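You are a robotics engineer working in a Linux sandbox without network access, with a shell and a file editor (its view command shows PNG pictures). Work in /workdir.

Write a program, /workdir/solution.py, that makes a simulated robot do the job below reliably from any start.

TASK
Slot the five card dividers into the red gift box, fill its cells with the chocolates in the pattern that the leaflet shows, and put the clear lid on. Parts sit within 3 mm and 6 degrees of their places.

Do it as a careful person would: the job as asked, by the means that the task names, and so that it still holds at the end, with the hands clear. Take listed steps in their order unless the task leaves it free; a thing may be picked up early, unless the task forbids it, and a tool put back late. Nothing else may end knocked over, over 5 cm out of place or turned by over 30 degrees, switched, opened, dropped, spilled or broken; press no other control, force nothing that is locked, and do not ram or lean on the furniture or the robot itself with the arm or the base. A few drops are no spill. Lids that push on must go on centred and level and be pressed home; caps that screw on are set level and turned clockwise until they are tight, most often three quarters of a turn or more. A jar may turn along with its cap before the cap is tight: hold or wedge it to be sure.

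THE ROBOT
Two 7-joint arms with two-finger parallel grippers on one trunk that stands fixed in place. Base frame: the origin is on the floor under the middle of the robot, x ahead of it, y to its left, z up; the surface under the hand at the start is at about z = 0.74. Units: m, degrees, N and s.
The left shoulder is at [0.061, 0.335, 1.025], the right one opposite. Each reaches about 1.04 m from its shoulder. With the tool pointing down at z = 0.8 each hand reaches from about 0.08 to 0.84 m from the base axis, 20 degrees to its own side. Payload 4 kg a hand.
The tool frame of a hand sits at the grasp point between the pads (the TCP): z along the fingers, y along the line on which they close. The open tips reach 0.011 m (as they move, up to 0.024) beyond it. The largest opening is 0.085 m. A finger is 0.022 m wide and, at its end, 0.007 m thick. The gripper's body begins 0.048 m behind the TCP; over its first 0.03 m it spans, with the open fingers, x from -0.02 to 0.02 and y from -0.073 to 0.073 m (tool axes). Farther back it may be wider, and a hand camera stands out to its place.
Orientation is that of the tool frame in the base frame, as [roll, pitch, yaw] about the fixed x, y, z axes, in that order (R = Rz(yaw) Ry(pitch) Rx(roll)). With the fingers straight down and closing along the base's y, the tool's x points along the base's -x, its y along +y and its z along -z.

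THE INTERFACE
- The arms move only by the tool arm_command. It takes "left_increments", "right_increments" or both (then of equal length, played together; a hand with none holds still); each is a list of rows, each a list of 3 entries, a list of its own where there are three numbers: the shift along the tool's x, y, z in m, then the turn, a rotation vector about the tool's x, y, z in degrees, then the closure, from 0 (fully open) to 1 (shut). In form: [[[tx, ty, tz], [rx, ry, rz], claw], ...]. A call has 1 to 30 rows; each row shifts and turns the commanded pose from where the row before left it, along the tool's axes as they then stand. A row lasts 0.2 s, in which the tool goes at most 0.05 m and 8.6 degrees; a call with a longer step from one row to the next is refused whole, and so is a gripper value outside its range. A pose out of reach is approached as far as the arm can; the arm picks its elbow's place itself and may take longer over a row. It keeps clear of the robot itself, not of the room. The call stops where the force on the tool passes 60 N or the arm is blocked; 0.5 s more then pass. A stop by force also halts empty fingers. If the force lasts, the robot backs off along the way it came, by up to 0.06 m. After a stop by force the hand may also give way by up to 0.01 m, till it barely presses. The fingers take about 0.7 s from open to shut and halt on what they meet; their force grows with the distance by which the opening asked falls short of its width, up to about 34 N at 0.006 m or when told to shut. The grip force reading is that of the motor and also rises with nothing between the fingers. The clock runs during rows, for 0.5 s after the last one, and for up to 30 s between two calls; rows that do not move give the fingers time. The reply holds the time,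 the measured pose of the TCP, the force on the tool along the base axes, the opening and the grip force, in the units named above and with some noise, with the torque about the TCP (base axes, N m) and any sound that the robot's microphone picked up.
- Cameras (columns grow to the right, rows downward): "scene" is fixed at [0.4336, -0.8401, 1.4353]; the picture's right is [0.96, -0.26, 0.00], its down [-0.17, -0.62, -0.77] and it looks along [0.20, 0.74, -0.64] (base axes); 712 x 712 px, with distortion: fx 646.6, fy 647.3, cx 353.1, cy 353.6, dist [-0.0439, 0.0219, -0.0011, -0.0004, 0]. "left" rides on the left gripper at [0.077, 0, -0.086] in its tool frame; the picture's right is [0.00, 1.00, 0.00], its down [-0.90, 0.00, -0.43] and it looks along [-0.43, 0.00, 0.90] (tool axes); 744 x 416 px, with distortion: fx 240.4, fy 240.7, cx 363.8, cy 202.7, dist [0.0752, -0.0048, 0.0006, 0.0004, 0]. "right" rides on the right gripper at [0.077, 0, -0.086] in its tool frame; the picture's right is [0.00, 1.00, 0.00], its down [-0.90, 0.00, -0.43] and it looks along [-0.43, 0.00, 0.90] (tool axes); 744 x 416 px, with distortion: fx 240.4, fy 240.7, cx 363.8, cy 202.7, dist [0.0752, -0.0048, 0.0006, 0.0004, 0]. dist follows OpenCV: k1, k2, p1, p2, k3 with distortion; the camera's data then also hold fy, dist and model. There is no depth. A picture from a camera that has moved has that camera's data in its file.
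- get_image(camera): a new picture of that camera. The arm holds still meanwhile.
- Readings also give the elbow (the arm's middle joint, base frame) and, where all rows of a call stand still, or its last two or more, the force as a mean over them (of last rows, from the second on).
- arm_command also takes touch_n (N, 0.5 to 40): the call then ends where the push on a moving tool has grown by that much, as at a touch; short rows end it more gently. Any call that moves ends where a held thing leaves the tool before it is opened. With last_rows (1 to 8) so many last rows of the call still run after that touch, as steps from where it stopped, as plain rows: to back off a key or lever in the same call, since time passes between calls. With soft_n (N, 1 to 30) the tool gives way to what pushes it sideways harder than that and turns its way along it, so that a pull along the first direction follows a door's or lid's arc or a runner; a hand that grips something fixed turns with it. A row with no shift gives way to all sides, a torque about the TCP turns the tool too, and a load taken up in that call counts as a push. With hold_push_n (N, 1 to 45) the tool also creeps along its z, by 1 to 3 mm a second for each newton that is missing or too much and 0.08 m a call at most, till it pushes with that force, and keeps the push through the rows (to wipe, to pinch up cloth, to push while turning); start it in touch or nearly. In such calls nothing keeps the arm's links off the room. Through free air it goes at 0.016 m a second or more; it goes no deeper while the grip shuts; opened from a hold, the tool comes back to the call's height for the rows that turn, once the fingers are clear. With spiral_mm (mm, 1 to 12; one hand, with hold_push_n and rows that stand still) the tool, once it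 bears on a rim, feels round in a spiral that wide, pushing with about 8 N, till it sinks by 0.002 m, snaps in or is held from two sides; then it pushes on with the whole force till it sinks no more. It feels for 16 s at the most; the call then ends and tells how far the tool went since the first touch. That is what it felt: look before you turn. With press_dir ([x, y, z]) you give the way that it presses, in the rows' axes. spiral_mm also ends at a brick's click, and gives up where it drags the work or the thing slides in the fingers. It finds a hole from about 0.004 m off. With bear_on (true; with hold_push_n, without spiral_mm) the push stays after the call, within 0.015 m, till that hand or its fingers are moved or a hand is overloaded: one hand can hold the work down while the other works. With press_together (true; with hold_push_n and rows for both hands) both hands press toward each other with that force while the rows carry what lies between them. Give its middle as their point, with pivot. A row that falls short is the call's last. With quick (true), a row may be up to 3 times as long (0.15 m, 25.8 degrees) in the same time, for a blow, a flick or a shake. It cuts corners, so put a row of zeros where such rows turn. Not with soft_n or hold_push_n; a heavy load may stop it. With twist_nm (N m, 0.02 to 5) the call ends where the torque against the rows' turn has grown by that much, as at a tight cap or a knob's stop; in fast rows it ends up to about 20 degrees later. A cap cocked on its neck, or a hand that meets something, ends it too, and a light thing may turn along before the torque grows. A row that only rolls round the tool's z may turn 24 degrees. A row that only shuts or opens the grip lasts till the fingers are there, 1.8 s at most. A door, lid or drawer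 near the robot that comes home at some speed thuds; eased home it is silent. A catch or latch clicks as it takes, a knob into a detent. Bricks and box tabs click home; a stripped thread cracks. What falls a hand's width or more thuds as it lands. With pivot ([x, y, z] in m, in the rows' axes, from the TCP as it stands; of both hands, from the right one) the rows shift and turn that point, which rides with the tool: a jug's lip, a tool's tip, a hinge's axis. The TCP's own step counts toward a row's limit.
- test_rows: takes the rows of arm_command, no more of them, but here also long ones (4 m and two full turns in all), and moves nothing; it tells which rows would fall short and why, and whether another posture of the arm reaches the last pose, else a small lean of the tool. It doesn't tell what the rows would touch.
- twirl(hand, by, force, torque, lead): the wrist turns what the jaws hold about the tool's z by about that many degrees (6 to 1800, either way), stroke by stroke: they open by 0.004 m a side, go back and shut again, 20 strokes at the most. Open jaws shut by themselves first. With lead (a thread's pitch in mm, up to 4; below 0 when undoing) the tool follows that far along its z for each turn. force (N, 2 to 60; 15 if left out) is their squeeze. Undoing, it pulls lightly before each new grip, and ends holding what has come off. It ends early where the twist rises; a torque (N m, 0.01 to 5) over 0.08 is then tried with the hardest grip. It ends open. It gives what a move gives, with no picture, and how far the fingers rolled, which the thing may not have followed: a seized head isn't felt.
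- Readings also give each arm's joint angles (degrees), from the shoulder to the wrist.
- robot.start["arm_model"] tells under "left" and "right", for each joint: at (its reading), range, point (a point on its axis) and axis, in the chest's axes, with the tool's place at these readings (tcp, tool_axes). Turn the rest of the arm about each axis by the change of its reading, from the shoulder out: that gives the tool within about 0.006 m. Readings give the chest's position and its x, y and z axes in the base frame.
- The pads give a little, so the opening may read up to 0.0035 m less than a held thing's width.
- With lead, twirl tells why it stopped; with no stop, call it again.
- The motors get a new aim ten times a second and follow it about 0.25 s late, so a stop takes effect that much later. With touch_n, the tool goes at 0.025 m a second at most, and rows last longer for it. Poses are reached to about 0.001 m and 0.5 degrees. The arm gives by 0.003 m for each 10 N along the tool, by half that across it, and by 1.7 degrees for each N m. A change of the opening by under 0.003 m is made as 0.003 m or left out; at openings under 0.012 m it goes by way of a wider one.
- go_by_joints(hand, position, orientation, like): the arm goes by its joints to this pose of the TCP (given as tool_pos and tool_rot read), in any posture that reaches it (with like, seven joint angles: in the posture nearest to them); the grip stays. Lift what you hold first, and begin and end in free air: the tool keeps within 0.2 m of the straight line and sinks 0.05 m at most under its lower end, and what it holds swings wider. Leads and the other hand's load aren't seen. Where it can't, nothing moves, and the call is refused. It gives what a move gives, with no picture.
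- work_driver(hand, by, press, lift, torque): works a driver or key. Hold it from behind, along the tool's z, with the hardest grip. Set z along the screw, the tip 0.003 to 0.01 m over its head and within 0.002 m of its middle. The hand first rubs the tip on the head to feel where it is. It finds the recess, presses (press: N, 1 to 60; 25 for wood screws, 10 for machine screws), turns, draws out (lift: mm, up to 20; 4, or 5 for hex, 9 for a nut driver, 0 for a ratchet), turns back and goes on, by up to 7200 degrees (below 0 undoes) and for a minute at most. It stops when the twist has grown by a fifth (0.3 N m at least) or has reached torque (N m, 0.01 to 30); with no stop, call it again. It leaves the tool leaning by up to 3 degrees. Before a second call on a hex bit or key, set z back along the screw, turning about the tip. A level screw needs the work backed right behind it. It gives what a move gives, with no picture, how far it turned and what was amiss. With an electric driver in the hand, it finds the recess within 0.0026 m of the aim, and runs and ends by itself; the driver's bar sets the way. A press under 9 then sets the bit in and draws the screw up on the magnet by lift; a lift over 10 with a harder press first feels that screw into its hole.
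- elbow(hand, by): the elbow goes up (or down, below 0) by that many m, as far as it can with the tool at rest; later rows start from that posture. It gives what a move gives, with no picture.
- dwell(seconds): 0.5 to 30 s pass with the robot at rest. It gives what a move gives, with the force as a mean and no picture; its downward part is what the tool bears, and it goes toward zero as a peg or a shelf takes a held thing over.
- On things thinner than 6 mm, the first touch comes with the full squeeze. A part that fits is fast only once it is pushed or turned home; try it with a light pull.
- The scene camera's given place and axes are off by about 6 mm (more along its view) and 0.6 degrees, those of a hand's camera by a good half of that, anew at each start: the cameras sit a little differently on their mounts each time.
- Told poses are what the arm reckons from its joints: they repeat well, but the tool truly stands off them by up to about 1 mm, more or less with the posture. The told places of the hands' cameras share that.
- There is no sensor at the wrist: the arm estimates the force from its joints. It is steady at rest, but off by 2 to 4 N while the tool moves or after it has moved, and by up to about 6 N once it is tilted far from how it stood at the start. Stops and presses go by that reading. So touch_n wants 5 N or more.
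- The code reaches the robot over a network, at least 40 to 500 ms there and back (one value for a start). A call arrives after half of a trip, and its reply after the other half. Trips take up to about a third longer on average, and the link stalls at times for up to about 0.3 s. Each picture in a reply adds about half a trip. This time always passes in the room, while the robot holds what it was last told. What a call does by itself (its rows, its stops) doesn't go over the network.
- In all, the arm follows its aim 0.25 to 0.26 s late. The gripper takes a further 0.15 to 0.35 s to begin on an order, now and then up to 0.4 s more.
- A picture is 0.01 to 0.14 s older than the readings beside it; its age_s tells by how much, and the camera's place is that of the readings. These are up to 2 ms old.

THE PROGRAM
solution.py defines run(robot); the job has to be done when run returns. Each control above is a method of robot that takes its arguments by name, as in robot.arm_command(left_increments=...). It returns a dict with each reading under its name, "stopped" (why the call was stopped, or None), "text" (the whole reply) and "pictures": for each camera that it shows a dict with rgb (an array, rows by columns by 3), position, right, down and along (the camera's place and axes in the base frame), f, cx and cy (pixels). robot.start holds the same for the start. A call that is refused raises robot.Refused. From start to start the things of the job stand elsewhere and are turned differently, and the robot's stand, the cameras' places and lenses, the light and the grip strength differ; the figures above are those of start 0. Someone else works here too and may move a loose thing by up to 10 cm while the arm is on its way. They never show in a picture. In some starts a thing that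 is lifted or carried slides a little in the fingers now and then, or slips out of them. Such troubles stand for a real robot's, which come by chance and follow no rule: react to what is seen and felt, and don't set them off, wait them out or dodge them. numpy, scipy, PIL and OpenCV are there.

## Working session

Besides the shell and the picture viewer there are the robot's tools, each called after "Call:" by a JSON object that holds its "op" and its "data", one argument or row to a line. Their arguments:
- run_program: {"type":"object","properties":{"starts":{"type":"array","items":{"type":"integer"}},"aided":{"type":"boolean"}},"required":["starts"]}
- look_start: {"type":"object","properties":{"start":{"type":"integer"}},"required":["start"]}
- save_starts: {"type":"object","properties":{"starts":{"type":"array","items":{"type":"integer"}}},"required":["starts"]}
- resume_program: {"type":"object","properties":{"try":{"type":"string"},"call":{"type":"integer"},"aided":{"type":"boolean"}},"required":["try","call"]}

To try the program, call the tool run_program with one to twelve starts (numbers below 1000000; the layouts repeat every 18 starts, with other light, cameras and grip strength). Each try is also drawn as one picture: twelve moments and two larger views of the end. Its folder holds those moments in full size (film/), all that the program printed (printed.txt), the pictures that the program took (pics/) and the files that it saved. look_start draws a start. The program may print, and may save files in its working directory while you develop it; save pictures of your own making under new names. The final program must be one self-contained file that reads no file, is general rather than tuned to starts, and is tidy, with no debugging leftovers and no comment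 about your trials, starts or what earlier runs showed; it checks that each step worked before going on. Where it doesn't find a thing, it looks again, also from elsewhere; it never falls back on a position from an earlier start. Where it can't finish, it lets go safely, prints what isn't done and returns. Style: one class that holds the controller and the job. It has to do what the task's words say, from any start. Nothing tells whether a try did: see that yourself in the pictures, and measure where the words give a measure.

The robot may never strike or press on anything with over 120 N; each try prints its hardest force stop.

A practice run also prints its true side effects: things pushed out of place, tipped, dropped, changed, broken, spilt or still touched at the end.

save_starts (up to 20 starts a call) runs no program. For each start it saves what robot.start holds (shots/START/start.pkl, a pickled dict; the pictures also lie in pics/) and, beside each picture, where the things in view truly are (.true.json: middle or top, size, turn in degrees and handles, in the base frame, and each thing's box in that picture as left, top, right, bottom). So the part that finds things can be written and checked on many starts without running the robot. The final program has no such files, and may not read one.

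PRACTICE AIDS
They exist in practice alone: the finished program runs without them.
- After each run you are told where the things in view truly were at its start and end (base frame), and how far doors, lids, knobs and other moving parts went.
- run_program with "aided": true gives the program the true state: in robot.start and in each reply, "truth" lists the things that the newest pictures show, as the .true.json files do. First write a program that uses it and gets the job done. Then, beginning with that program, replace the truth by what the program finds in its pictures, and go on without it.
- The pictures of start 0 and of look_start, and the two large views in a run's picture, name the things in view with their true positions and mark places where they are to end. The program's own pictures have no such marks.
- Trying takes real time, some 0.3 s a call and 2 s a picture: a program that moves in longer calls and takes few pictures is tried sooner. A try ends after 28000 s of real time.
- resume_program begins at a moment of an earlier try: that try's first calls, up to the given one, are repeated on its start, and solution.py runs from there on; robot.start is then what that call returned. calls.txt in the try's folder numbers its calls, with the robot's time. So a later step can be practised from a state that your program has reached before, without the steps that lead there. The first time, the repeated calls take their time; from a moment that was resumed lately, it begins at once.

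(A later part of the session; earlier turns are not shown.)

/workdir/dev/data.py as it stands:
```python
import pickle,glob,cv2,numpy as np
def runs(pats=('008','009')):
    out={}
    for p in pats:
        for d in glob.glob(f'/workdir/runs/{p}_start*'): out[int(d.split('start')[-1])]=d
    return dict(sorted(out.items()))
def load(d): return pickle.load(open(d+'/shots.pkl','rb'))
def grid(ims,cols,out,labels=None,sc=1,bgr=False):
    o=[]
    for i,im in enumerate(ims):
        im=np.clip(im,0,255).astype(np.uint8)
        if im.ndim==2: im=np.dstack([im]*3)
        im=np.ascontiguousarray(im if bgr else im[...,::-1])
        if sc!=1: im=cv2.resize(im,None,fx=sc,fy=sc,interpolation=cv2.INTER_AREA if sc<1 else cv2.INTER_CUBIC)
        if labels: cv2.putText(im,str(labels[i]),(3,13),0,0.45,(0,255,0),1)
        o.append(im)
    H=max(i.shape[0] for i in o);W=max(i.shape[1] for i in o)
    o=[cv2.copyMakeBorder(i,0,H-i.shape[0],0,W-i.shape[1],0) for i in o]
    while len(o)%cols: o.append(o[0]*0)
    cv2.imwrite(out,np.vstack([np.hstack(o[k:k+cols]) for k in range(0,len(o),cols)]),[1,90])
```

```bash
cd /workdir && cat src/d_choc.py src/e_bars.py
```

```text
# ---------------------------------------------------------------- chocolates

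def dome(radius, shoulder, top, squareness=2.0):
    """A profile of (radius, height) pairs in mm: an upright side, rounded off from the shoulder on."""
    t = np.linspace(0, np.pi / 2, 7)
    rounded = np.clip([np.cos(t), np.sin(t)], 0, 1) ** (2 / squareness)
    return [(radius, 0), *zip(radius * rounded[0], shoulder + (top - shoulder) * rounded[1])]


def lathe(profile):
    """The points of a turned profile, about the middle of a chocolate."""
    return np.array([heading(a) * r + UP * h for r, h in profile for a in range(0, 360, 15)]) / 1e3 - UP * MIDDLE


MIDDLE, RADIUS = 0.0115, 0.0137
BODY = {'dark': lathe(dome(13.7, 12, 23.5)), 'gold': lathe(dome(13.3, 13, 23, 2.6)),
        'pink': lathe([(13.6, 0), (13.6, 18.5), (12, 20.3)]),
        'white': lathe([(13, 8.5)] + dome(13.3, 11, 24.2)[1:])}
BERRY = lathe([(4.2, 20.3), (3, 22)])
CUP = lathe([(11, 0), (13.4, 8.5)])
TRUST = {'dark': (0.4, 8, 4), 'pink': (1, 4, 3), 'white': (1, 4, 0), 'gold': (1, 4, 0)}
LEAST_SCORE = {'dark': 0.35, 'pink': 0.75, 'white': 0.2, 'gold': 0.65}
PATCH_STEP = 0.0005
LEANS = np.array([heading(a) * np.sin(t) + UP * np.cos(t) for t in np.radians(np.arange(0, 181, 15))
                  for a in np.linspace(0, 360, max(1, int(24 * np.sin(t))), endpoint=False)])


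def rough_chocolates(views):
    """Everything in these pictures that may be a chocolate, the likeliest first."""
    span = np.arange(-13, 14) * PLAN_STEP
    away = np.hypot(*np.meshgrid(span, span))
    found = []
    for view, kind in product(views, BODY):
        plan, seen = plan_of([view], kind, TABLE + 0.017)
        core, ring = (cv2.filter2D(np.dstack([plan, seen]), -1, np.float32(share(mask)))
                      for mask in (away < 0.011, abs(away - 0.023) < 0.003))
        score = (core[..., 0] - 2 * ring[..., 0]) * (ring[..., 1] > 0.75) * (core[..., 1] > 0.95)
        peaks = (score > 0.35) & (score == cv2.dilate(score, np.ones((13, 13))))
        for row, col in np.argwhere(peaks):
            weights = plan[max(row - 9, 0):row + 10, max(col - 9, 0):col + 10]
            places = PLAN[max(row - 9, 0):row + 10, max(col - 9, 0):col + 10]
            middle = np.append(np.tensordot(weights, places, 2) / weights.sum(), TABLE + 0.017)
            found.append(SimpleNamespace(kind=kind, middle=middle, score=score[row, col] * unit(view.eye - middle)[2]))
    kept = []
    for spot in sorted(found, key=lambda spot: -spot.score):
        if all(np.linalg.norm(spot.middle - other.middle) > 0.022 for other in kept):
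            kept.append(spot)
    return kept


def disc(size):
    return cv2.getStructuringElement(cv2.MORPH_ELLIPSE, (size, size))


def filled(mask):
    """The convex hull of the mask's biggest piece."""
    pieces = cv2.findContours(np.uint8(mask), cv2.RETR_EXTERNAL, cv2.CHAIN_APPROX_SIMPLE)[0]
    hull = np.zeros(mask.shape, np.float32)
    return cv2.fillConvexPoly(hull, cv2.convexHull(max(pieces, key=cv2.contourArea)), 1) if pieces else hull


def chocolate_patch(view, kind, middle, reach):
    """A square-on close-up round a point: evidence for a chocolate's body, outline and topping."""
    sight = unit(middle - view.eye)
    across = unit(np.cross(view.axes[:, 1], sight))
    axes = np.column_stack([across, np.cross(sight, across), sight])
    half = 40 + round(reach / PATCH_STEP)
    grid = np.dstack(np.meshgrid(*[np.arange(-half, half + 1) * PATCH_STEP] * 2))
    rgb, clear = colours_at(view, middle + grid @ axes[:, :2].T)
    topping = (likeness(rgb, 'berry') - 0.15) * (kind == 'pink')
    if kind == 'dark':
        lines = cv2.morphologyEx(rgb, cv2.MORPH_TOPHAT, disc(7)) @ [1, 0, -1]
        topping = ramp(lines, 6, max(16, 0.6 * lines.max()))
        rgb = cv2.morphologyEx(rgb, cv2.MORPH_OPEN, disc(9))
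    body = likeness(rgb, kind)
    if kind == 'white':
        body = np.maximum(body, filled(body > 0.5) * ramp(rgb[..., 1], 120, 140))
    else:
        body = np.maximum(body, cv2.erode(filled(body > 0.5), disc(7)) * (kind != 'pink'))

    smooth = cv2.GaussianBlur(np.log(rgb + 25), (0, 0), 1.0)
    outward = unit(grid + 1e-9)
    slope = np.gradient(smooth, axis=1) * outward[..., :1] + np.gradient(smooth, axis=0) * outward[..., 1:]
    outline = np.maximum(slope.sum(-1), 0) if kind == 'dark' else np.linalg.norm(slope, axis=-1)
    outline /= np.maximum(cv2.dilate(outline, np.ones((7, 7))), 0.08)
    evidence = np.dstack([2 * body - 1, outline - 0.4, topping]) * clear[..., None] * TRUST[kind]
    return np.float32(evidence), axes, np.linalg.norm(middle - view.eye)


def chocolate_stencil(kind, axis, axes, distance):
    """What that evidence should be for a chocolate whose top points along axis."""
    side = unit(np.cross(axis, [1.0, 0.013, 0.007]))
    turn = np.column_stack([side, np.cross(axis, side), axis]).T @ axes
    facing = -turn[2, 2]

    def drawn(part):
        q = part @ turn
        hull = cv2.convexHull(np.int32((q[:, :2] / (1 + q[:, 2:] / distance) / PATCH_STEP * 0.985 + 40) * 16))
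        return cv2.fillConvexPoly(np.zeros((81, 81), np.float32), hull, 1, shift=4)

    body = drawn(BODY[kind])
    if kind == 'white' and facing < 0:
        body *= 1 - drawn(CUP)
    outline = np.hypot(*np.gradient(body))
    if kind == 'dark':
        x, y = np.meshgrid(*[np.arange(-40, 41) * PATCH_STEP / RADIUS] * 2)
        normal = np.dstack([x, y, -np.sqrt(np.maximum(1 - x * x - y * y, 0))])
        topping = body * (normal @ turn[2] - 0.6)
    else:
        topping = drawn(BERRY) * (facing > 0.05)
    return np.float32(np.dstack([body, outline, topping]) / (np.pi * (RADIUS / PATCH_STEP) ** 2))


def match_chocolate(views, kind, middle, leans, shifts):
    """The best score and middle for each lean, among the shifts of the given middle."""
    reach = np.linalg.norm(shifts, axis=1).max() + PATCH_STEP
    scores = np.zeros((len(leans), len(shifts)))
    for view in views:
        evidence, axes, distance = chocolate_patch(view, kind, middle, reach)
        pixels = (shifts @ axes[:, :2] / PATCH_STEP + (len(evidence) - 81) / 2)[:, None]
        for row, axis in zip(scores, leans):
            answer = cv2.matchTemplate(evidence, chocolate_stencil(kind, axis, axes, distance), cv2.TM_CCORR)
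            row += sample(answer, pixels)[:, 0] / len(views)
    return scores.max(1), middle + shifts[scores.argmax(1)]


def lattice(reach, step, axes=np.eye(3)):
    span = np.arange(-round(reach / step), round(reach / step) + 1) * step
    return np.array(list(product(span, repeat=len(axes)))) @ axes


def fit_chocolate(views, kind, middle):
    """The middle, axis and score of a chocolate that several pictures show near this point."""
    for reach, step in ((0.014, 0.001), (0.004, 0.0005)):
        middle = match_chocolate(views, kind, middle, [UP], lattice(reach, step))[1][0]
    scores, middles = match_chocolate(views, kind, middle, LEANS, lattice(0.005, 0.0005))
    best = np.argmax(scores)
    leans = np.vstack([UP, unit(LEANS[best] + lattice(0.15, 0.15))])
    middle = middles[best]
    scores, middles = match_chocolate(views, kind, middle, leans, lattice(0.003, 0.00025))
    best = np.argmax(scores) if scores.max() > scores[0] + 0.075 else 0
    return SimpleNamespace(kind=kind, middle=middles[best], axis=leans[best], score=scores[best])




def find_truffle(view, middle):
    """A white truffle on the cream floor, by its dark rim: its middle and how distinct the rim is."""
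    shifts = lattice(0.008, 0.0005, np.eye(3)[:2])
    rings = np.array([[heading(a) * r for a in range(0, 360, 10)] for r in (0.0115, 0.0133, 0.0141)])
    light = np.log(colours_at(view, middle + shifts[:, None, None] + rings)[0].sum(-1) + 10)
    fall = np.clip(light[:, 0] - light[:, 1:].min(1), -0.1, 0.35)
    weights = np.exp(60 * fall.mean(1))
    return middle + weights @ shifts / weights.sum(), np.percentile(fall[weights.argmax()], 30)


def cell_content(view, cell):
    """The chocolate that a picture from above shows in a cell, or None."""
    middle, found = cell + UP * MIDDLE, []
    for kind in ('dark', 'pink', 'gold'):
        (score,), (place,) = match_chocolate([view], kind, middle, [UP], lattice(0.009, 0.00025, np.eye(3)[:2]))
        found.append((score - LEAST_SCORE[kind] * 0.8, kind, place, score))
    margin, kind, place, score = max(found, key=lambda f: f[0])
    if margin < 0:
        place, rim = find_truffle(view, middle)
        note('rim', rim)
        return SimpleNamespace(kind='white', middle=place, upright=True) if rim > 0.12 else None
    leaning = match_chocolate([view], kind, place, LEANS[LEANS[:, 2] < 0.8], lattice(0.003, 0.0005, np.eye(3)[:2]))[0]
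    note('content', kind, score, leaning.max() - score)
    return SimpleNamespace(kind=kind, middle=place, upright=leaning.max() < score + 0.05)
# ---------------------------------------------------------------- dividers and the lid's ribbon

# A bar's top and seat are the heights of its top where it lies ready and where it belongs;
# the fingertips go to bite below its top, opened to the first of its jaws.
CARD = dict(colour='yellow', blend=(1, 1, -1.2), width=0.002, depth=0.016,
            top=0.024, seat=0.020, bite=0.007, jaws=(0.014, 0.002))
LONG = SimpleNamespace(name='long divider', length=0.158, **CARD)
SHORT = SimpleNamespace(name='short divider', length=0.118, **CARD)
RIBBON = SimpleNamespace(name='lid', length=0.131, colour='pink', blend=(1, -1, 0), width=0.0105, depth=0.0,
                         top=0.031, seat=0.035, bite=-0.002, jaws=(0.055, 0.032))
SLOTS = [(LONG, (0, y, 0)) for y in (0.02, -0.02)] + [(SHORT, (x, 0, 90)) for x in (0, 0.04, -0.04)]
LID_SIZE = np.array([0.0655, 0.0855])


def rough_bars(views, bar):
    """The poses of the long, narrow patches of this bar's colour and length, the likeliest first."""
    found = []
    for view in views:
        plan = plan_of([view], bar.colour, TABLE + bar.top - bar.depth / 3)[0]
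        patches = cv2.morphologyEx(np.uint8(plan > 0.4), cv2.MORPH_CLOSE, np.ones((4, 4)))
        _, labels, stats, _ = cv2.connectedComponentsWithStats(patches)
        for label in 1 + np.flatnonzero(stats[1:, cv2.CC_STAT_AREA] > 50):
            places = PLAN[labels == label]
            axes = np.linalg.svd(places - places.mean(0), full_matrices=False)[2]
            spread = places @ axes.T
            length, width = np.ptp(spread, axis=0)
            if abs(length - bar.length) < 0.018 and width < 0.02 + 3 * bar.width:
                middle = [(spread[:, 0].min() + spread[:, 0].max()) / 2, spread[:, 1].mean()] @ axes
                pose = np.array([*middle, TABLE + bar.top, yaw_of(axes[0])])
                found.append((unit(pose[:3] - view.eye)[2] + 10 * abs(length - bar.length), *pose))
    return [np.array(pose) for _, *pose in sorted(found)]


def trace_bar(view, bar, pose, reach):
    """The pose and excess length of the bar whose top is level with this pose and within reach of it."""
    step = 0.0004
    along = np.arange(-bar.length / 2 - 0.03, bar.length / 2 + 0.03, step)
    for reach in (reach, 0.002, 0.002):
        across = lattice(reach + bar.width / 2 + 0.001, step, np.eye(1))[:, 0]
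        grid = np.dstack([*np.meshgrid(along, across), np.zeros((len(across), len(along)))])
        rgb, clear = colours_at(view, in_box(pose, grid))
        strip = rgb @ PURPLE * (-1 if bar.colour == 'yellow' else 1)
        strip = cv2.blur(strip - np.maximum(strip[:2].mean(0), strip[-2:].mean(0)), (3, 1))
        peak, in_sight = strip.max(0), clear.min(0) > 0.9
        used = (peak > max(15, np.percentile(peak, 80) / 2)) & in_sight
        if used.sum() * step < 0.25 * bar.length:
            return None
        weights = np.maximum(strip - peak / 2, 0)[:, used]
        middles = across @ weights / weights.sum(0)
        offset, slope = least_squares(lambda x: x[0] + x[1] * along[used] - middles, [np.median(middles), 0],
                                      loss='cauchy', f_scale=0.0005).x
        pose = np.append(in_box(pose, [0, offset, 0]), pose[3] + np.degrees(slope))

    core = abs(across) < bar.width / 2
    lit = strip[core].mean(0) > np.median(peak[used]) / 3
    lit = np.flatnonzero(cv2.morphologyEx(np.uint8(lit), cv2.MORPH_OPEN, np.ones(15)))
    if len(lit) == 0:
        return None
    rise = np.gradient(gaussian_filter1d(rgb[core].mean(0) @ bar.blend, 1.0))
    ends, free = np.zeros(2), np.zeros(2, bool)
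    for side, (end, out) in enumerate(((lit[0], -1), (lit[-1], 1))):
        near = np.clip(end + out * np.arange(-16, 6), 0, len(along) - 1)
        fall = np.maximum(-out * rise[near], 0) + 1e-9
        fall = np.maximum(fall - 0.6 * fall.max(), 0) * (abs(near - near[fall.argmax()]) < 5)
        ends[side], free[side] = np.average(along[near], weights=fall), clear[len(across) // 2, near[-1]] > 0.9
    eye = (view.eye - pose[:3]) @ turned(pose[3])
    weights = free / np.hypot(ends - eye[0], eye[2]) ** 4
    if not free.any():
        return None
    middle = np.average(ends + [bar.length / 2, -bar.length / 2], weights=weights)
    return SimpleNamespace(pose=np.append(in_box(pose, [middle, 0, 0]), pose[3]), whole=free.all(),
                           excess=np.ptp(ends) - bar.length)
```

```bash
cd /workdir && cat src/f_leaflet.py src/g_plan.py
```

```text
# ---------------------------------------------------------------- the leaflet

PRINT_TINTS = {'dark': (0.12, -0.08, -0.39), 'pink': (0.42, 0.05, -0.25),
               'white': (0.05, -0.16, 0.0), 'gold': (0.16, -0.55, -0.07)}
SHEET_LEAN = 0.55    # how far the sheet falls back for its height


def framed_drawings(view):
    """The four corners of each drawing of a box, clockwise, the lower edge first."""
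    ink = cv2.morphologyEx(np.uint8(view.rgb[..., 1] < 135), cv2.MORPH_OPEN, disc(2))
    for piece in cv2.findContours(ink, cv2.RETR_LIST, cv2.CHAIN_APPROX_NONE)[0]:
        area = cv2.contourArea(piece, oriented=True)
        if not 900 < -area < 2e4:
            continue
        corners = np.float32(cv2.approxPolyN(cv2.convexHull(piece), 4).reshape(-1, 2))
        if len(corners) == 4 and -area > 0.88 * cv2.contourArea(corners):
            corners = corners if cv2.contourArea(corners, oriented=True) > 0 else corners[::-1]
            sides = on_level(view, (corners + np.roll(corners, -1, 0)) / 2, TABLE)
            yield np.roll(corners, -np.argmin(sides[:, 0]), 0)


def drawn_pattern(view, corners):
    """The kind drawn in each cell, and how clear the least clear of them is."""
    outline = np.float32([(-1, 1), (1, 1), (1, -1), (-1, -1)] * BOX_FLANGE)
    points = CELLS[:, None, :2] + lattice(0.006, 0.002, np.eye(2))
    pixels = cv2.perspectiveTransform(points, cv2.getPerspectiveTransform(outline, corners))
    r, g, b = np.median(sample(view.rgb, pixels), axis=1).T + 3
    tints = np.column_stack([np.log(r / g), np.log(b / g), np.log(g / np.sort(g)[-2]) / 2])
    misses = np.linalg.norm(tints[:, None] - list(PRINT_TINTS.values()), axis=-1)
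    best, second = np.sort(misses)[:, :2].T
    return [list(PRINT_TINTS)[i] for i in misses.argmin(1)], np.min(second - best) * (best.max() < 0.22)


def sheet_foot(view, corners):
    """The line on which the sheet stands, as a pose whose y leads behind it, and its half length."""
    flat = on_level(view, corners, TABLE)
    back = yaw_of(flat[2] + flat[3] - flat[0] - flat[1])
    along, behind = np.arange(-200, 201) * 0.002, np.arange(-50, 5) * 0.002
    grid = np.dstack([*np.meshgrid(along, behind), np.zeros((len(behind), len(along)))])
    found = []
    for yaw in back - 90 + np.arange(-50, 51):
        foot = np.append(flat[:2].mean(0), yaw)
        rgb = colours_at(view, in_box(foot, grid))[0]
        step = likeness(rgb[3:], 'pale') * likeness(rgb[:-3], 'wood')
        scores = step[:, abs(along) < 0.12].sum(1) * np.roll(step, 1, 0)[:, abs(along) < 0.12].sum(1)
        found.append((scores.max(), foot, behind[scores.argmax() + 1], step[scores.argmax()]))
    _, foot, edge, seen = max(found, key=lambda f: f[0])
    first, last = np.percentile(along[seen >= seen.max() / 2], (1, 99))
    return np.append(in_box(foot, [(first + last) / 2, edge, 0]), foot[3]), (last - first) / 2


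def read_leaflet(view):
    """The pattern and the sheet's foot, or None if this picture shows no filled box clearly."""
    readings = [(*drawn_pattern(view, corners), corners) for corners in framed_drawings(view)]
    readings = [r for r in readings if r[1] > 0.07 and all(0 < r[0].count(kind) <= 6 for kind in PRINT_TINTS)]
    if not readings:
        return None
    pattern, _, corners = max(readings, key=lambda r: r[1])
    foot, half = sheet_foot(view, corners)
    return SimpleNamespace(pattern=pattern, foot=foot, half=half)


def behind_sheet(leaflet, point):
    along, behind, _ = (point - leaflet.foot[:3]) @ turned(leaflet.foot[3])
    return behind > 0.008 and abs(along) < leaflet.half + behind / 2
# ---------------------------------------------------------------- what a hand can do
# A hand's pose is (x, y, z, yaw, tilt) of its tool point.

def hand_pose(tips, yaw, tilt, opening):
    """The pose that puts the middle between the fingertips at this point."""
    return np.array([*(tips - tip_reach(opening) * tool_axes(yaw, tilt)[:, 2]), yaw, tilt])


def raised(pose, z):
    return np.array([*pose[:2], max(pose[2], z), *pose[3:]])


def backed(pose, by):
    """The pose, drawn back along its fingers."""
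    return pose - [*(by * tool_axes(*pose[3:])[:, 2]), 0, 0]


def arm_line(hand, pose):
    """From the shoulder to the wrist."""
    return pose[:3] - HAND * tool_axes(*pose[3:])[:, 2] - SHOULDER[hand]


def reachable(hand, pose, stretch=0.0):
    """The pose, with its yaw wound the way the wrist gets there; None if the arm cannot take it."""
    line = arm_line(hand, pose)
    span = np.linalg.norm(line)
    roll = wrap(pose[3] - yaw_of(line) - 180)
    if not 0.34 < span < 0.716 + stretch or not -150 < -roll * SIDE[hand] < 165 or abs(roll) + abs(pose[4]) > 200:
        return None
    along = (UPPER_ARM ** 2 - FOREARM ** 2 + span ** 2) / (2 * span)
    elbow = unit(line) * along + unit(UP - line * line[2] / span ** 2) * np.sqrt(UPPER_ARM ** 2 - along ** 2)
    if unit(line - elbow) @ tool_axes(*pose[3:])[:, 2] < np.cos(np.radians(100)):
        return None
    return np.array([*pose[:3], yaw_of(line) + 180 * SIDE[hand] + roll, pose[4]])


def within_reach(hand, pose):
    """The pose, drawn toward the shoulder or pushed from it as far as the arm needs."""
    line = arm_line(hand, pose)
    level = np.sqrt(np.clip(line @ line, 0.33 ** 2, 0.73 ** 2) - line[2] ** 2)
    return pose + [*(unit(line[:2]) * level - line[:2]), 0, 0, 0]


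def way_rows(hand, start, axes, goal, claw, step):
    """The rows that lead a hand straight to the goal, from a pose at which its axes are these."""
    for count in range(1, 400):
        poses = [within_reach(hand, pose) for pose in np.linspace(start, goal, count + 1)[1:]]
        places = [start[:3]] + [pose[:3] for pose in poses]
        frames = np.array([axes] + [tool_axes(*pose[3:]) for pose in poses])
        shifts = np.einsum('nij,ni->nj', frames[:-1], np.diff(places, axis=0))
        turns = Rotation.from_matrix(frames[:-1].transpose(0, 2, 1) @ frames[1:]).as_rotvec(degrees=True)
        if (np.linalg.norm(shifts, axis=1).max() < step and np.linalg.norm(turns, axis=1).max() < 8.4
                and abs(goal[3] - start[3]) < 9 * count):
            break
    return [[shift, turn, claw] for shift, turn in zip(shifts.tolist(), turns.tolist())]


def hand_shape(opening):
    """Points on the outside of a hand, in its own frame."""
    tip, gap = tip_reach(opening), opening / 2
    rings = [(0.011, (gap + 0.001, gap + 0.007), tip), (0.011, (gap + 0.011,), tip - 0.02),
             (0.012, (gap + 0.016,), tip - 0.038), (0.02, (0, 0.035, 0.07), -0.048),
             (0.04, (0, 0.04), -0.09), (0.045, (0, 0.04), -0.13), (0.045, (0, 0.04), -0.17)]
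    points = [(sx * x, sy * y, z) for x, ys, z in rings for y in ys for sx in (-1, 0, 1) for sy in (-1, 1)]
    return np.array(points + list(product([0.1], (-0.025, 0, 0.025), (-0.078, -0.11))))


def room_plan(views, z, lid):
    """How far each place at height z is from anything that stands there (below zero inside it)."""
    points = np.dstack([PLAN, np.full(PLAN.shape[:2], z)])
    free = dark = 0
    for view in views:
        rgb, clear = colours_at(view, points)
        free = np.maximum(free, clear * (likeness(rgb, 'wood') + likeness(rgb, 'marble') * (z > TABLE + SLAB + 0.003)))
        dark = np.maximum(dark, cv2.morphologyEx(np.float32(clear * likeness(rgb, 'dark')), cv2.MORPH_OPEN, disc(5)))
    free = cv2.medianBlur(np.uint8((free > 0.5) & (dark < 0.8)), 3)
    if lid is not None:
        free[beyond(lid, LID_SIZE, points) < 0] = 0
    return (cv2.distanceTransform(free, cv2.DIST_L2, 3) - cv2.distanceTransform(1 - free, cv2.DIST_L2, 3)) * PLAN_STEP


def room_at(room, points):
    return sample(room, ((points[..., :2] - PLAN[0, 0]) / PLAN_STEP).reshape(-1, 1, 2)).reshape(points.shape[:-1])


def crowding(room, leaflet, pose, shape, margin):
    """How far the low parts of a hand come inside the margin round other things, or any into the leaflet."""
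    points = shape @ tool_axes(*pose[3:]).T + pose[:3]
    low = points[points[:, 2] < TABLE + CLUTTER]
    along, behind, height = ((points - leaflet.foot[:3]) @ turned(leaflet.foot[3])).T
    into_sheet = (behind - SHEET_LEAN * height + 0.008)[abs(along) < leaflet.half + 0.04]
    lack = np.maximum(margin - room_at(room, low), 0) if len(low) else np.zeros(1)
    return (lack.max() + lack.mean()) / 2 + 5 * into_sheet.max(initial=0)
```

```bash
cd /workdir && cat src/h_job.py
```

```text
# ---------------------------------------------------------------- the job

HOVER = TABLE + 0.10
PARK = {'left': (0.28, 0.52, 1.02, 200, 0), 'right': (0.28, -0.52, 1.02, -200, 0)}
SURVEY = {'left': [(0.40, 0.15, 1.02, 10, 0), (0.55, 0.08, 1.02, 0, 0), (0.66, 0.28, 1.02, 20, 5)],
          'right': [(0.40, -0.18, 1.02, -10, 0), (0.55, -0.2, 1.02, -15, 0), (0.66, -0.2, 1.0, -15, 10)]}
READING = [(0.70, y, z, -20, 25) for y, z in ((-0.32, 0.95), (-0.45, 0.95), (-0.2, 0.95), (-0.32, 1.0))]
PINCH, WIDE = 0.027, 0.044    # the opening on a chocolate, and on the way down to it
TIPS_UNDER_MIDDLE = {'dark': 0.003, 'pink': 0.004, 'white': 0.0045, 'gold': 0.0025}


class GiftBoxJob:
    """Drives one arm at a time through the job, and looks before and after every step."""

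    def __init__(self, robot):
        self.robot = robot
        self.reading = robot.start
        self.hand = 'right'
        self.claw = {hand: 0.0 for hand in SIDE}
        self.mount = {}
        self.surveys = {}
        self.tried = []    # places that have been dealt with since the surveys were made
        self.box = self.leaflet = None

    # ------------------------------------------------------------ moving

    def command(self, rows, **options):
        """Plays the rows on the working hand; tells why they were stopped, if they were."""
        for first in range(0, len(rows), 30):
            self.reading = self.robot.arm_command(**{self.hand + '_increments': rows[first:first + 30]}, **options)
            if self.reading['stopped']:
                break
        return self.reading['stopped']

    def read(self, name):
        return np.array(self.reading[f'{self.hand}_{name}'])

    def axes(self):
        return Rotation.from_euler('xyz', self.read('tool_rot'), degrees=True).as_matrix()

    def pose(self):
        place, axes = self.read('tool_pos'), self.axes()
        wound = yaw_of(place - SHOULDER[self.hand]) + SIDE[self.hand] * (180 - self.read('joint angles')[6])
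        yaw = wound + wrap(yaw_of(axes[:, 1]) - 90 - wound)
        return np.array([*place, yaw, np.degrees(np.arctan2(-axes[2, 0], -axes[2, 2]))])

    def move(self, goal, step=0.045, **options):
        rows = way_rows(self.hand, self.pose(), self.axes(), np.array(goal), self.claw[self.hand], step)
        return self.command(rows, **options)

    def shift(self, by, step=0.045, **options):
        """Moves by this much in the base frame, without turning."""
        count = int(np.linalg.norm(by) / step) + 1
        row = [(np.array(by) @ self.axes() / count).tolist(), [0, 0, 0], self.claw[self.hand]]
        return self.command([row] * count, **options)

    def rise(self, z=HOVER):
        if self.pose()[2] < z - 0.012:
            self.shift(UP * (z - self.pose()[2]), step=0.02)

    def travel(self, goal):
        """Goes to the goal by way of a height at which nothing is in the way."""
        if np.linalg.norm((goal - self.pose())[:2]) > 0.012 or np.abs(goal - self.pose())[3:].max() > 12:
            self.rise()
            self.move(raised(goal, HOVER))
            if goal[2] >= HOVER:
                return
        self.move(goal)

    def settle(self, goal):
        """Takes up the last bit by which the hand stands off the goal."""
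        for _ in range(3):
            miss = abs(goal - self.pose())
            if miss[:2].max() < 0.00055 and miss[3:].max() < 0.35:
                return
            self.move(goal)

    def lower(self, z, force=6):
        """Goes down to z; true if a touch stops the hand first."""
        return bool(self.shift(UP * (z - self.pose()[2]), step=0.004, touch_n=force))

    def jaws(self, opening):
        claw = float(np.clip(1 - opening / FULL_OPENING, 0, 1))
        if claw != self.claw[self.hand]:
            self.claw[self.hand] = claw
            self.command([[[0, 0, 0], [0, 0, 0], claw]])

    def holds(self, width):
        return self.read('opening') > max(width - 0.0055, width / 2)

    def park(self):
        self.travel(np.array(PARK[self.hand], float))

    def use(self, hand):
        """Makes this the working hand, with the other out of its way and its camera calibrated."""
        if hand != self.hand:
            self.park()
            self.hand = hand
        if hand not in self.mount:
            self.calibrate()

    # ------------------------------------------------------------ looking

    def look(self, pose=None):
        if pose is not None:
            self.travel(np.array(pose, float))
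        picture = self.robot.get_image(camera=self.hand)['pictures'][self.hand]
        return make_view(picture, self.read('tool_pos'), self.axes(), self.read('opening'),
                         self.mount.get(self.hand, np.zeros(6)))

    def survey(self, offset=0.0):
        """Takes new pictures of the working hand's side of the table."""
        self.surveys[self.hand] = [self.look(np.add(pose, [offset, offset, 0, 0, 0])) for pose in SURVEY[self.hand]]
        self.tried = [place for place in self.tried if place[1] * SIDE[self.hand] < -0.1]
        return self.surveys[self.hand]

    def overview(self):
        return [view for views in self.surveys.values() for view in views]

    def search(self, spot, side):
        """Yields what spot(views) finds on the open table; surveys anew, from elsewhere, when that runs out."""
        other = 'left' if side == 'right' else 'right'
        for hand, offset in ((None, 0), (side, 0.02), (other, 0.02), (side, -0.05)):
            if hand:
                self.use(hand)
                self.jaws(FULL_OPENING)
                self.survey(offset)
            for place in spot(self.overview()):
                known = any(np.linalg.norm(place[:2] - old[:2]) < 0.016 for old in self.tried)
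                if not (known or beyond(self.box, BOX_OUTSIDE, place) < 0.003
                        or self.leaflet and behind_sheet(self.leaflet, place[:3])):
                    self.tried.append(place[:3])
                    yield place

    def calibrate(self):
        """Finds the box, and from three views of it how the working hand's camera sits on its mount."""
        for offset in (0.0, 0.03, -0.05, 0.0):
            box = rough_box(self.survey(offset))
            box = self.box if box is None else box
            if box is None:
                continue
            bearing = yaw_of(box[:3] - SHOULDER[self.hand])
            yaws = bearing + SIDE[self.hand] * np.array([30, 105, 180])
            views = [self.look([*(box[:3] + 0.03 * heading(yaw) + 0.11 * UP), yaw, 0]) for yaw in yaws]
            box, mount = fit_mount(views, box)
            if box is not None:
                self.mount[self.hand] = mount
                self.keep_box(box)
                for view in self.surveys[self.hand]:
                    set_mount(view, mount)
                return
        raise RuntimeError('the box was not found')

    def keep_box(self, box):
        if self.box is not None:
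            box[3] = self.box[3] + wrap(box[3] - self.box[3], 180)
        self.box = box

    def see_box(self, view):
        """Brings the box's pose up to date; false if it took more than this picture to find it."""
        box = fit_box(view, self.box)
        if box is not None:
            self.keep_box(box)
            return True
        for offset in (None, 0.0, 0.04):
            box = rough_box([view] if offset is None else self.survey(offset))
            if box is not None:
                box = fit_box(self.look(self.view_of(box[:3])), box, (20, 12, 6, 3, 2))
            if box is not None:
                self.keep_box(box)
                return False
        raise RuntimeError('the box was lost from sight')

    def stance(self, point, hand=None):
        """The most upright way to put the fingertips at a point, turning the hand as little as may be."""
        hand = hand or self.hand
        now = self.pose()[3] if hand == self.hand else PARK[hand][3]
        for tilt in sorted(range(-35, 26, 5), key=abs):
            poses = [reachable(hand, hand_pose(point, now + turn, tilt, PINCH)) for turn in range(0, 360, 15)]
            if poses := [pose for pose in poses if pose is not None]:
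                return min(poses, key=lambda pose: abs(pose[3] - now))
        return None

    def view_of(self, point):
        """A pose that has the camera about straight over a point."""
        pose = self.stance(point)
        yaw, tilt = self.pose()[3:] if pose is None else pose[3:]
        camera = tool_axes(yaw, tilt) @ [0.077, 0, -0.086]
        return np.array([*(point - camera * np.clip(1 + tilt / 30, 0, 1))[:2], HOVER, yaw, tilt])

    def read_pattern(self):
        self.use('right')
        self.jaws(FULL_OPENING)
        readings = [read_leaflet(view) for view in self.surveys['right']]
        for pose in READING:
            self.leaflet = read_leaflet(self.look(pose))
            if self.leaflet and any(other and other.pattern == self.leaflet.pattern for other in readings):
                return
            readings.append(self.leaflet)
        raise RuntimeError('the leaflet could not be read')

    # ------------------------------------------------------------ dividers and lid

    def slot_pose(self, bar, slot):
        x, y, yaw = slot
        return np.append(in_box(self.box, [x, y, bar.seat]), self.box[3] + yaw)

    def bar_grip(self, bar, pose, slot):
        """The hand and pose that can take a bar from where it lies to its slot with the least lean."""
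        goal, grips = self.slot_pose(bar, slot), []
        for hand, tilt, turn in product(SIDE, range(-36, 31, 3), range(0, 360, 15 if bar is RIBBON else 180)):
            corner = FINGER_WIDTH / 2 * abs(np.sin(np.radians(tilt)))
            down = UP * (bar.bite - corner * (1 if bar is RIBBON else 0.6))
            pick = reachable(hand, hand_pose(pose[:3] - down, pose[3] + turn, tilt, bar.jaws[1]))
            if pick is None:
                continue
            for flip in (0, 180):
                put = reachable(hand, hand_pose(goal[:3] - down, goal[3] + turn + flip, tilt, bar.jaws[1]))
                if put is not None:
                    cost = abs(tilt) + 8 * (hand != self.hand) + abs(wrap(turn, 90)) / 10 + abs(put[3] - pick[3]) / 100
                    grips.append((cost, hand, pick))
        return min(grips, key=lambda grip: grip[0])[1:] if grips else (None, None)

    def take_bar(self, bar, slot):
        """Finds a bar and lifts it; gives the hand's pose in the bar's frame."""
        for pose in self.search(lambda views: rough_bars(views, bar), 'left'):
            for reach in (0.012, 0.005, 0.005):
                hand, grip = self.bar_grip(bar, pose, slot)
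                if hand is None:
                    break
                self.use(hand)
                self.jaws(0.06)
                seen = trace_bar(self.look(backed(grip, HOVER - grip[2])), bar, pose, reach)
                if not (seen and seen.whole and abs(seen.excess) < 0.008):
                    break
                moved, pose = np.linalg.norm((seen.pose - pose)[:2]), seen.pose
                if moved < 0.004 and self.grip_bar(bar, pose, self.bar_grip(bar, pose, slot)[1]):
                    hold = np.append((self.pose()[:3] - pose[:3]) @ turned(pose[3]), self.pose()[3:] - [pose[3], 0])
                    self.rise()
                    return hold
        raise RuntimeError(f'no {bar.name} was found that could be taken')

    def grip_bar(self, bar, pose, grip):
        self.jaws(bar.jaws[0])
        self.travel(raised(grip, grip[2] + 0.025))
        self.settle(raised(grip, grip[2] + 0.025))
        if self.lower(grip[2]):
            if self.pose()[2] > grip[2] + 0.003:
                self.rise()
                return False
            self.shift(UP * 0.002)
        self.jaws(0)
        if self.holds(bar.jaws[1]):
            return True
        self.jaws(bar.jaws[0])
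        self.rise()
        return False

    def line_up(self, bar, slot, hold, nudge):
        """Brings the held bar just over its slot; gives the hand's height when it is home, or None."""
        for _ in range(7):
            goal = self.slot_pose(bar, slot)
            goal[:3] = in_box(goal, nudge)
            overs = [reachable(self.hand, np.array([*in_box(goal + [0, 0, 0, flip], hold[:3]), goal[3] + flip + hold[3], hold[4]]), 0.012)
                     for flip in (0, 180)]
            overs = [over for over in overs if over is not None]
            if not overs:
                return None
            over = min(overs, key=lambda over: abs(over[3] - self.pose()[3]))
            over[2] += 0.03
            miss = abs(over - self.pose())
            if miss[:3].max() < 0.0025 and miss[3] < 1.5:
                self.settle(over)
                return over[2] - 0.03
            self.travel(over)
            self.settle(over)
            if not self.holds(bar.jaws[1]):
                return None
            view, hand = self.look(), self.pose()
            frame = np.append(hand[:3] - turned(hand[3] - hold[3]) @ hold[:3], hand[3] - hold[3])
            seen = trace_bar(view, bar, frame, 0.006)
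            note('held', bar.name, seen and (seen.pose - frame) * [1e3, 1e3, 1e3, 1], seen and seen.whole, seen and seen.excess * 1e3)
            if seen:
                hold[:3], hold[3] = (hand[:3] - seen.pose[:3]) @ turned(seen.pose[3]), hand[3] - seen.pose[3]
            self.see_box(view)
        return None

    def fit_bar(self, bar, slot):
        """Takes a bar and lowers it into its slot, until it goes home there."""
        hold = self.take_bar(bar, slot)
        for nudge in ((0, 0, 0), (0.0012, 0, 0), (-0.0012, 0, 0), (0, 0.0012, 0), (0, -0.0012, 0)):
            home = self.line_up(bar, slot, hold, nudge)
            if home is None:
                raise RuntimeError(f'the {bar.name} could not be brought over its place')
            self.lower(home - 0.003)
            note('seat', bar.name, (self.pose()[2] - home) * 1e3)
            if self.pose()[2] < home + 0.002:
                self.jaws(bar.jaws[0])
                self.rise()
                self.jaws(0.06)
                view = self.look()
                self.see_box(view)
                goal = self.slot_pose(bar, slot)
                seen = trace_bar(view, bar, goal, 0.005)
                note('after', bar.name, seen and np.append((seen.pose - goal)[:3] @ turned(goal[3]) * 1e3, (seen.pose - goal)[3]), seen and seen.whole, seen and seen.excess * 1e3)
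                return
            self.rise()
        raise RuntimeError(f'the {bar.name} would not go home')

    # ------------------------------------------------------------ chocolates

    def lid(self):
        poses = [pose for pose in rough_bars(self.overview(), RIBBON)
                 if beyond(self.box, BOX_FLANGE, pose) > 0.03 and not behind_sheet(self.leaflet, pose[:3])]
        return poses[0] if poses else None

    def hand_for(self, *points):
        """The hand that gets to all these points with the least lean."""
        def cost(hand):
            poses = [self.stance(point, hand) for point in points]
            leans = [60 if pose is None else abs(pose[4]) for pose in poses]
            return max(leans) + 40 * (poses[0] is None) + 8 * (hand != self.hand)
        return min(SIDE, key=cost)

    def examine(self, kind, point):
        """The chocolate at about this point, from two close pictures; None if there is none."""
        pose = self.stance(point)
        if pose is None:
            return None
        self.jaws(FULL_OPENING)
        pose = backed(pose, HOVER - pose[2])
        views = [self.look(pose + [*(side * heading(pose[3] + 90)), 0, 0]) for side in (0.045, -0.045)]
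        chocolate = fit_chocolate(views, kind, point)
        chocolate.views = views
        note('examine', kind, point, chocolate.middle * 1e3, chocolate.axis, chocolate.score)
        return chocolate if chocolate.score > LEAST_SCORE[kind] and abs(chocolate.middle[2] - TABLE - 0.02) < 0.02 else None

    def find_chocolate(self, kind, cell, hint):
        def spot(views):
            lid = self.lid()
            return [found.middle for found in rough_chocolates(views) if found.kind == kind
                    and (lid is None or beyond(lid, LID_SIZE, found.middle) > 0)]

        for point in chain([] if hint is None else [hint], self.search(spot, 'right')):
            self.use(self.hand_for(point, cell))
            if chocolate := self.examine(kind, point):
                return chocolate
        raise RuntimeError(f'no more {kind} chocolates were found')

    def over_cell(self, cell, tilt, held):
        """The pose from which a chocolate, held at this point of the tool, drops into the cell."""
        now, poses = self.pose()[3], []
        for turn in range(0, 360, 15):
            axes = tool_axes(self.box[3] + turn, tilt)
            z = TABLE + BOX_RIM + 0.0012 - tip_reach(PINCH) * axes[2, 2] + FINGER_WIDTH / 2 * abs(axes[2, 0])
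            pose = reachable(self.hand, np.array([*(cell - axes @ held)[:2], z, self.box[3] + turn, tilt]))
            if pose is not None:
                poses.append((abs(wrap(turn - 45, 90)) + abs(pose[3] - now) / 12, pose))
        return min(poses, key=lambda found: found[0])[1] if poses else None

    def chocolate_grip(self, chocolate, cell):
        """The pose to take a chocolate in, and the tilt to set it down in if it cannot go straight to its cell."""
        middle, axis, now = chocolate.middle, chocolate.axis, self.pose()[3]
        under = TIPS_UNDER_MIDDLE[chocolate.kind]
        room = room_plan(chocolate.views, middle[2] - under, self.lid())
        upright, grips = axis[2] > np.cos(np.radians(20)), []
        for tilt in range(-35, 26, 5) if upright else range(-60, 31, 5):
            direct = upright and abs(tilt) <= 20 and self.over_cell(cell, tilt, UP * 0.02) is not None
            for yaw in yaw_of(axis) + np.arange(0, 360, 10):
                axes = tool_axes(yaw, tilt)
                pose = reachable(self.hand, hand_pose(middle + under * axes[:, 2], yaw, tilt, PINCH))
                if pose is None:
                    continue
                put = np.clip(tilt + np.degrees(np.arctan2(axis @ heading(yaw), axis[2])), -62, 30)
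                lean = np.degrees(np.arccos(np.clip((tool_axes(yaw, put) @ axes.T @ axis)[2], -1, 1)))
                cost = abs(tilt) / 10 if direct else 2.5 + (abs(tilt) + abs(put)) / 100 + lean / 20
                if lean > 35:
                    cost, put = 7 + abs(tilt) / 30 + 2 * abs(axis @ axes[:, 1]), tilt
                cost += 800 * crowding(room, self.leaflet, pose, hand_shape(WIDE), 0.005) + abs(pose[3] - now) / 300
                grips.append((cost, pose, None if direct else put))
        note('grip', *min(grips, key=lambda grip: grip[0]) if grips else '')
        return min(grips, key=lambda grip: grip[0])[1:] if grips else (None, None)

    def take_chocolate(self, chocolate, grip):
        """Lifts a chocolate; gives the place of its middle in the tool's frame, or None."""
        self.jaws(WIDE)
        self.travel(raised(grip, grip[2] + 0.03))
        if self.lower(grip[2]):
            note('touch', (self.pose()[2] - grip[2]) * 1e3)
            self.shift(UP * 0.003)
        if self.pose()[2] < grip[2] + 0.011:
            self.jaws(PINCH - 0.009)
        held = (chocolate.middle - self.pose()[:3]) @ self.axes() * [1, 0, 1]
        gripped = self.holds(PINCH) and self.read('opening') < WIDE - 0.006
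        note('gripped', self.read('opening') * 1e3, held * 1e3)
        self.look()
        if not gripped:
            self.jaws(WIDE)
        self.rise()
        self.look()
        return held if gripped else None

    def set_down(self, held, tilt, cell):
        """Puts the held chocolate on a free spot from which it is easy to get to its cell."""
        room = room_plan(self.overview(), TABLE + 0.005, self.lid())
        spots = np.dstack([PLAN, np.full(room.shape, TABLE + MIDDLE)])[::12, ::12].reshape(-1, 3)
        spots = spots[(room_at(room, spots) > 0.045) & (beyond(self.box, BOX_FLANGE, spots) > 0.05)]
        bringer, now, shape = self.hand_for(cell), self.pose(), hand_shape(WIDE)
        spots = spots[abs(np.linalg.norm((spots - SHOULDER[bringer])[:, :2], axis=1) - 0.5) < 0.17]
        for spot in sorted(spots, key=lambda spot: np.linalg.norm(spot - now[:3]) + np.linalg.norm(spot - cell)):
            poses = [reachable(self.hand, np.array([*(spot - tool_axes(yaw, tilt) @ held), yaw, tilt]))
                     for yaw in range(0, 360, 20)]
            poses = [pose for pose in poses if pose is not None and crowding(room, self.leaflet, pose, shape, 0.02) == 0]
            if poses:
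                pose = min(poses, key=lambda pose: abs(pose[3] - now[3]))
                note('stage', pose)
                self.travel(raised(pose, pose[2] + 0.025))
                if self.lower(pose[2] - 0.005):
                    self.shift(UP * 0.0015)
                self.jaws(WIDE)
                self.rise()
                return spot
        raise RuntimeError('there is no free spot to set a chocolate down on')

    def drop_in(self, kind, index, held):
        """Lets the held chocolate go just over its cell; false if the hand cannot get it there."""
        for _ in range(4):
            cell = in_box(self.box, CELLS[index])
            pose = self.over_cell(cell, round(self.pose()[4] / 5) * 5, held)
            if pose is None:
                return False
            self.travel(raised(pose, pose[2] + 0.025))
            if not self.holds(PINCH):
                return False
            if self.see_box(self.look()) and np.linalg.norm(in_box(self.box, CELLS[index]) - cell) < 0.008:
                pose[:2] += (in_box(self.box, CELLS[index]) - cell)[:2]
                self.settle(raised(pose, pose[2] + 0.025))
                if self.lower(pose[2]):
                    note('touch', (self.pose()[2] - pose[2]) * 1e3)
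                    self.shift(UP * 0.0025)
                note('release', kind, index, (self.pose() - pose) * [1e3, 1e3, 1e3, 1, 1], pose[4])
                self.jaws(PINCH + 0.006)
                self.rise()
                return True
        return False

    def fill_cell(self, index):
        kind, hint = self.leaflet.pattern[index], None
        for _ in range(8):
            cell = in_box(self.box, CELLS[index])
            chocolate = self.find_chocolate(kind, cell, hint)
            grip, put = self.chocolate_grip(chocolate, cell)
            held = None if grip is None else self.take_chocolate(chocolate, grip)
            hint = None if grip is None else chocolate.middle
            if held is None:
                continue
            if put is None and self.drop_in(kind, index, held):
                self.jaws(FULL_OPENING)
                view = self.look(self.view_of(cell))
                self.see_box(view)
                cell = in_box(self.box, CELLS[index] + UP * MIDDLE)
                score, middle = match_chocolate([view], kind, cell, [UP], lattice(0.008, 0.00025, np.eye(3)[:2]))
                note('cell', kind, index, score, (middle[0] - cell) @ turned(self.box[3]) * 1e3)
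                return
            if self.holds(PINCH):
                hint = self.set_down(held, grip[4] if put is None else put, cell)
        raise RuntimeError(f'a {kind} chocolate could not be put into its cell')

    # ------------------------------------------------------------ the whole

    def work(self):
        self.use('left')
        for bar, slot in SLOTS:
            self.fit_bar(bar, slot)
        self.read_pattern()
        for kind in ('dark', 'pink', 'white', 'gold'):
            for index in range(len(CELLS)):
                if self.leaflet.pattern[index] == kind:
                    self.fill_cell(index)
        self.look(self.view_of(self.box[:3]))
        self.fit_bar(RIBBON, (0, 0, 90))
        self.park()


def run(robot):
    GiftBoxJob(robot).work()
```

```bash
cd /workdir && cat dev/build.py dev/debug_tail.py dev/lib.py; ls dev runs
```

```text
import glob,sys,re
src='\n\n\n'.join(open(f).read().strip('\n') for f in sorted(glob.glob('/workdir/src/*.py')))+'\n'
if 'final' in sys.argv:
    src=''.join(l for l in src.splitlines(True) if not l.lstrip().startswith('note(') and '#DEV' not in l)
else: src+=open('/workdir/dev/debug_tail.py').read()
open('/workdir/solution.py','w').write(src); compile(src,'s','exec'); print(len(src.splitlines()),'lines')


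# ================================================================ development only
import pickle, time, traceback
LOG = []
class Tap:
    def __init__(s, robot):
        s.r = robot; s.start = robot.start; s.Refused = robot.Refused; s.n = 0; s.last = robot.start
    def slim(s, d): return {k: v for k, v in d.items() if k not in ('pictures', 'text', 'arm_model')}
    def arm_command(s, **kw):
        r = s.r.arm_command(**kw); s.n += 1; s.last = r
        LOG.append(dict(n=s.n, kind='arm', opts={k: v for k, v in kw.items() if 'incr' not in k}, reading=s.slim(r)))
        if r['stopped'] and 'changed by as much' not in r['stopped']: note('STOPPED', r['stopped'][:200])
        for line in r['text'].splitlines():
            if 'sound' in line.lower() or 'heard' in line.lower() or 'short' in line.lower(): note('TEXT', line[:160])
        return r
    def get_image(s, camera):
        r = s.r.get_image(camera=camera); s.n += 1
        import sys
        f = sys._getframe(2)
        LOG.append(dict(n=s.n, kind='pic', cam=camera, tag=f.f_code.co_name, truth=r.get('truth'), last=s.slim(s.last), mount=JOB[0].mount.get(camera), box=None if JOB[0].box is None else JOB[0].box.copy(),
                        **{k: v for k, v in r['pictures'][camera].items() if k != 'rgb'}))
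        return r
JOB = []
def note(*a):
    np.set_printoptions(suppress=True, linewidth=200)
    f = lambda x: (np.round(x, 3 if np.abs(x).min() < 1 and np.abs(x).max() < 1.5 else 1).tolist() if isinstance(x, (np.ndarray, float)) else x)
    line = ' '.join(str(f(x)) for x in a); n = JOB[0].robot.n
    LOG.append(dict(n=n, kind='note', args=a, line=line))
    with open('notes.txt', 'a') as o: o.write('%d %s\n' % (n, line))
def run(robot):
    JOB.append(GiftBoxJob(Tap(robot)))
    try:
        JOB[0].work()
    except Exception as e:
        note('FAILED', traceback.format_exc()); print('FAILED', repr(e))
    finally:
        note('END t=%.0f cpu=%.0f' % (JOB[0].reading['t'], time.process_time()))
        pickle.dump(LOG, open('log.pkl', 'wb'))
import sys,glob; sys.path.insert(0,'/workdir/dev')
from data import *
exec(''.join(open(f).read() for f in sorted(glob.glob('/workdir/src/*.py'))))
def V(s,mount=np.zeros(6)):
    h=s['cam']; l=s['last']
    v=make_view(s,np.array(l[h+'_tool_pos']),Rotation.from_euler('xyz',l[h+'_tool_rot'],degrees=True).as_matrix(),l[h+'_opening'],mount); v.tag=s.get('tag'); v.truth=s.get('truth'); return v
def tbox(s):
    t=[t for t in s['truth'] if 'box' in t['name']]; return np.array([*t[0]['centre'][:2],0.74,t[0]['yaw']]) if t else None
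def berr(b,t): return None if b is None else np.round([*(b[:3]-t[:3])*1e3,wrap(b[3]-t[3],180)],1)
np.set_printoptions(suppress=True,linewidth=200)
def LOGS(run):
    d=run if run.startswith('/') else '/workdir/runs/'+run
    L=pickle.load(open(d+'/log.pkl','rb'))
    for e in L: e['dir']=d
    for e,f in zip([e for e in L if e['kind']=='pic'],sorted([f for f in glob.glob(d+'/pics/*.png') if '/000_' not in f],key=lambda f:int(f.split('/')[-1].split('_')[0]))): e['file']=f
    return L
def PV(e):
    s=dict(e); s['rgb']=cv2.imread(e['file'])[...,::-1]
    v=V(s,np.zeros(6) if e['mount'] is None else e['mount']); h=e['cam']; l=e['last']
    v.tcp=np.array(l[h+'_tool_pos']); v.R=Rotation.from_euler('xyz',l[h+'_tool_rot'],degrees=True).as_matrix(); v.opening=l[h+'_opening']; v.n=e['n']; v.box=e['box']; return v
def PICS(run,tag=None): return [e for e in LOGS(run) if e['kind']=='pic' and (tag is None or e['tag']==tag)]
def PN(run,n): return PV([e for e in PICS(run) if e['n']>=n][0])
def show(run,ns,cols=3,sc=0.8,crop=None,mask=False):
    ims=[];lab=[]
    for n in ns:
        v=PN(run,n); im=v.rgb.copy()
        if mask: im[cv2.morphologyEx(v.clear,cv2.MORPH_GRADIENT,np.ones((2,2)))>0]=(0,255,255)
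        ims.append(im if crop is None else im[crop[1]:crop[3],crop[0]:crop[2]]); lab.append('%d %s'%(v.n,v.tag))
    grid(ims,cols,'/workdir/v/a.jpg',lab,sc)

NOTES=[]
def note(*a): NOTES.append(a)
dev:
base.py
build.py
c1.py
cal1.py
data.py
debug_tail.py
dump.py
e1.py
e2.py
e3.py
e4.py
e5.py
lib.py
lid0.py
mk_cset.py
mont.py
prof.py
rack0.py
t1.py
t10.py
t11.py
t12.py
t13.py
t14.py
t15.py
t16.py
t17.py
t18.py
t19.py
t2.py
t3.py
t4.py
t5.py
t6.py
t7.py
t8.py
t9.py
truth.py
vis0.py

runs:
002_start0
004_start0
005_start0
006_start0
007_start0
008_start0
008_start1
008_start14
009_start11
009_start12
009_start13
009_start17
009_start2
009_start4
009_start6
009_start8
010_start3
011_start3
012_start3
012_start7
```

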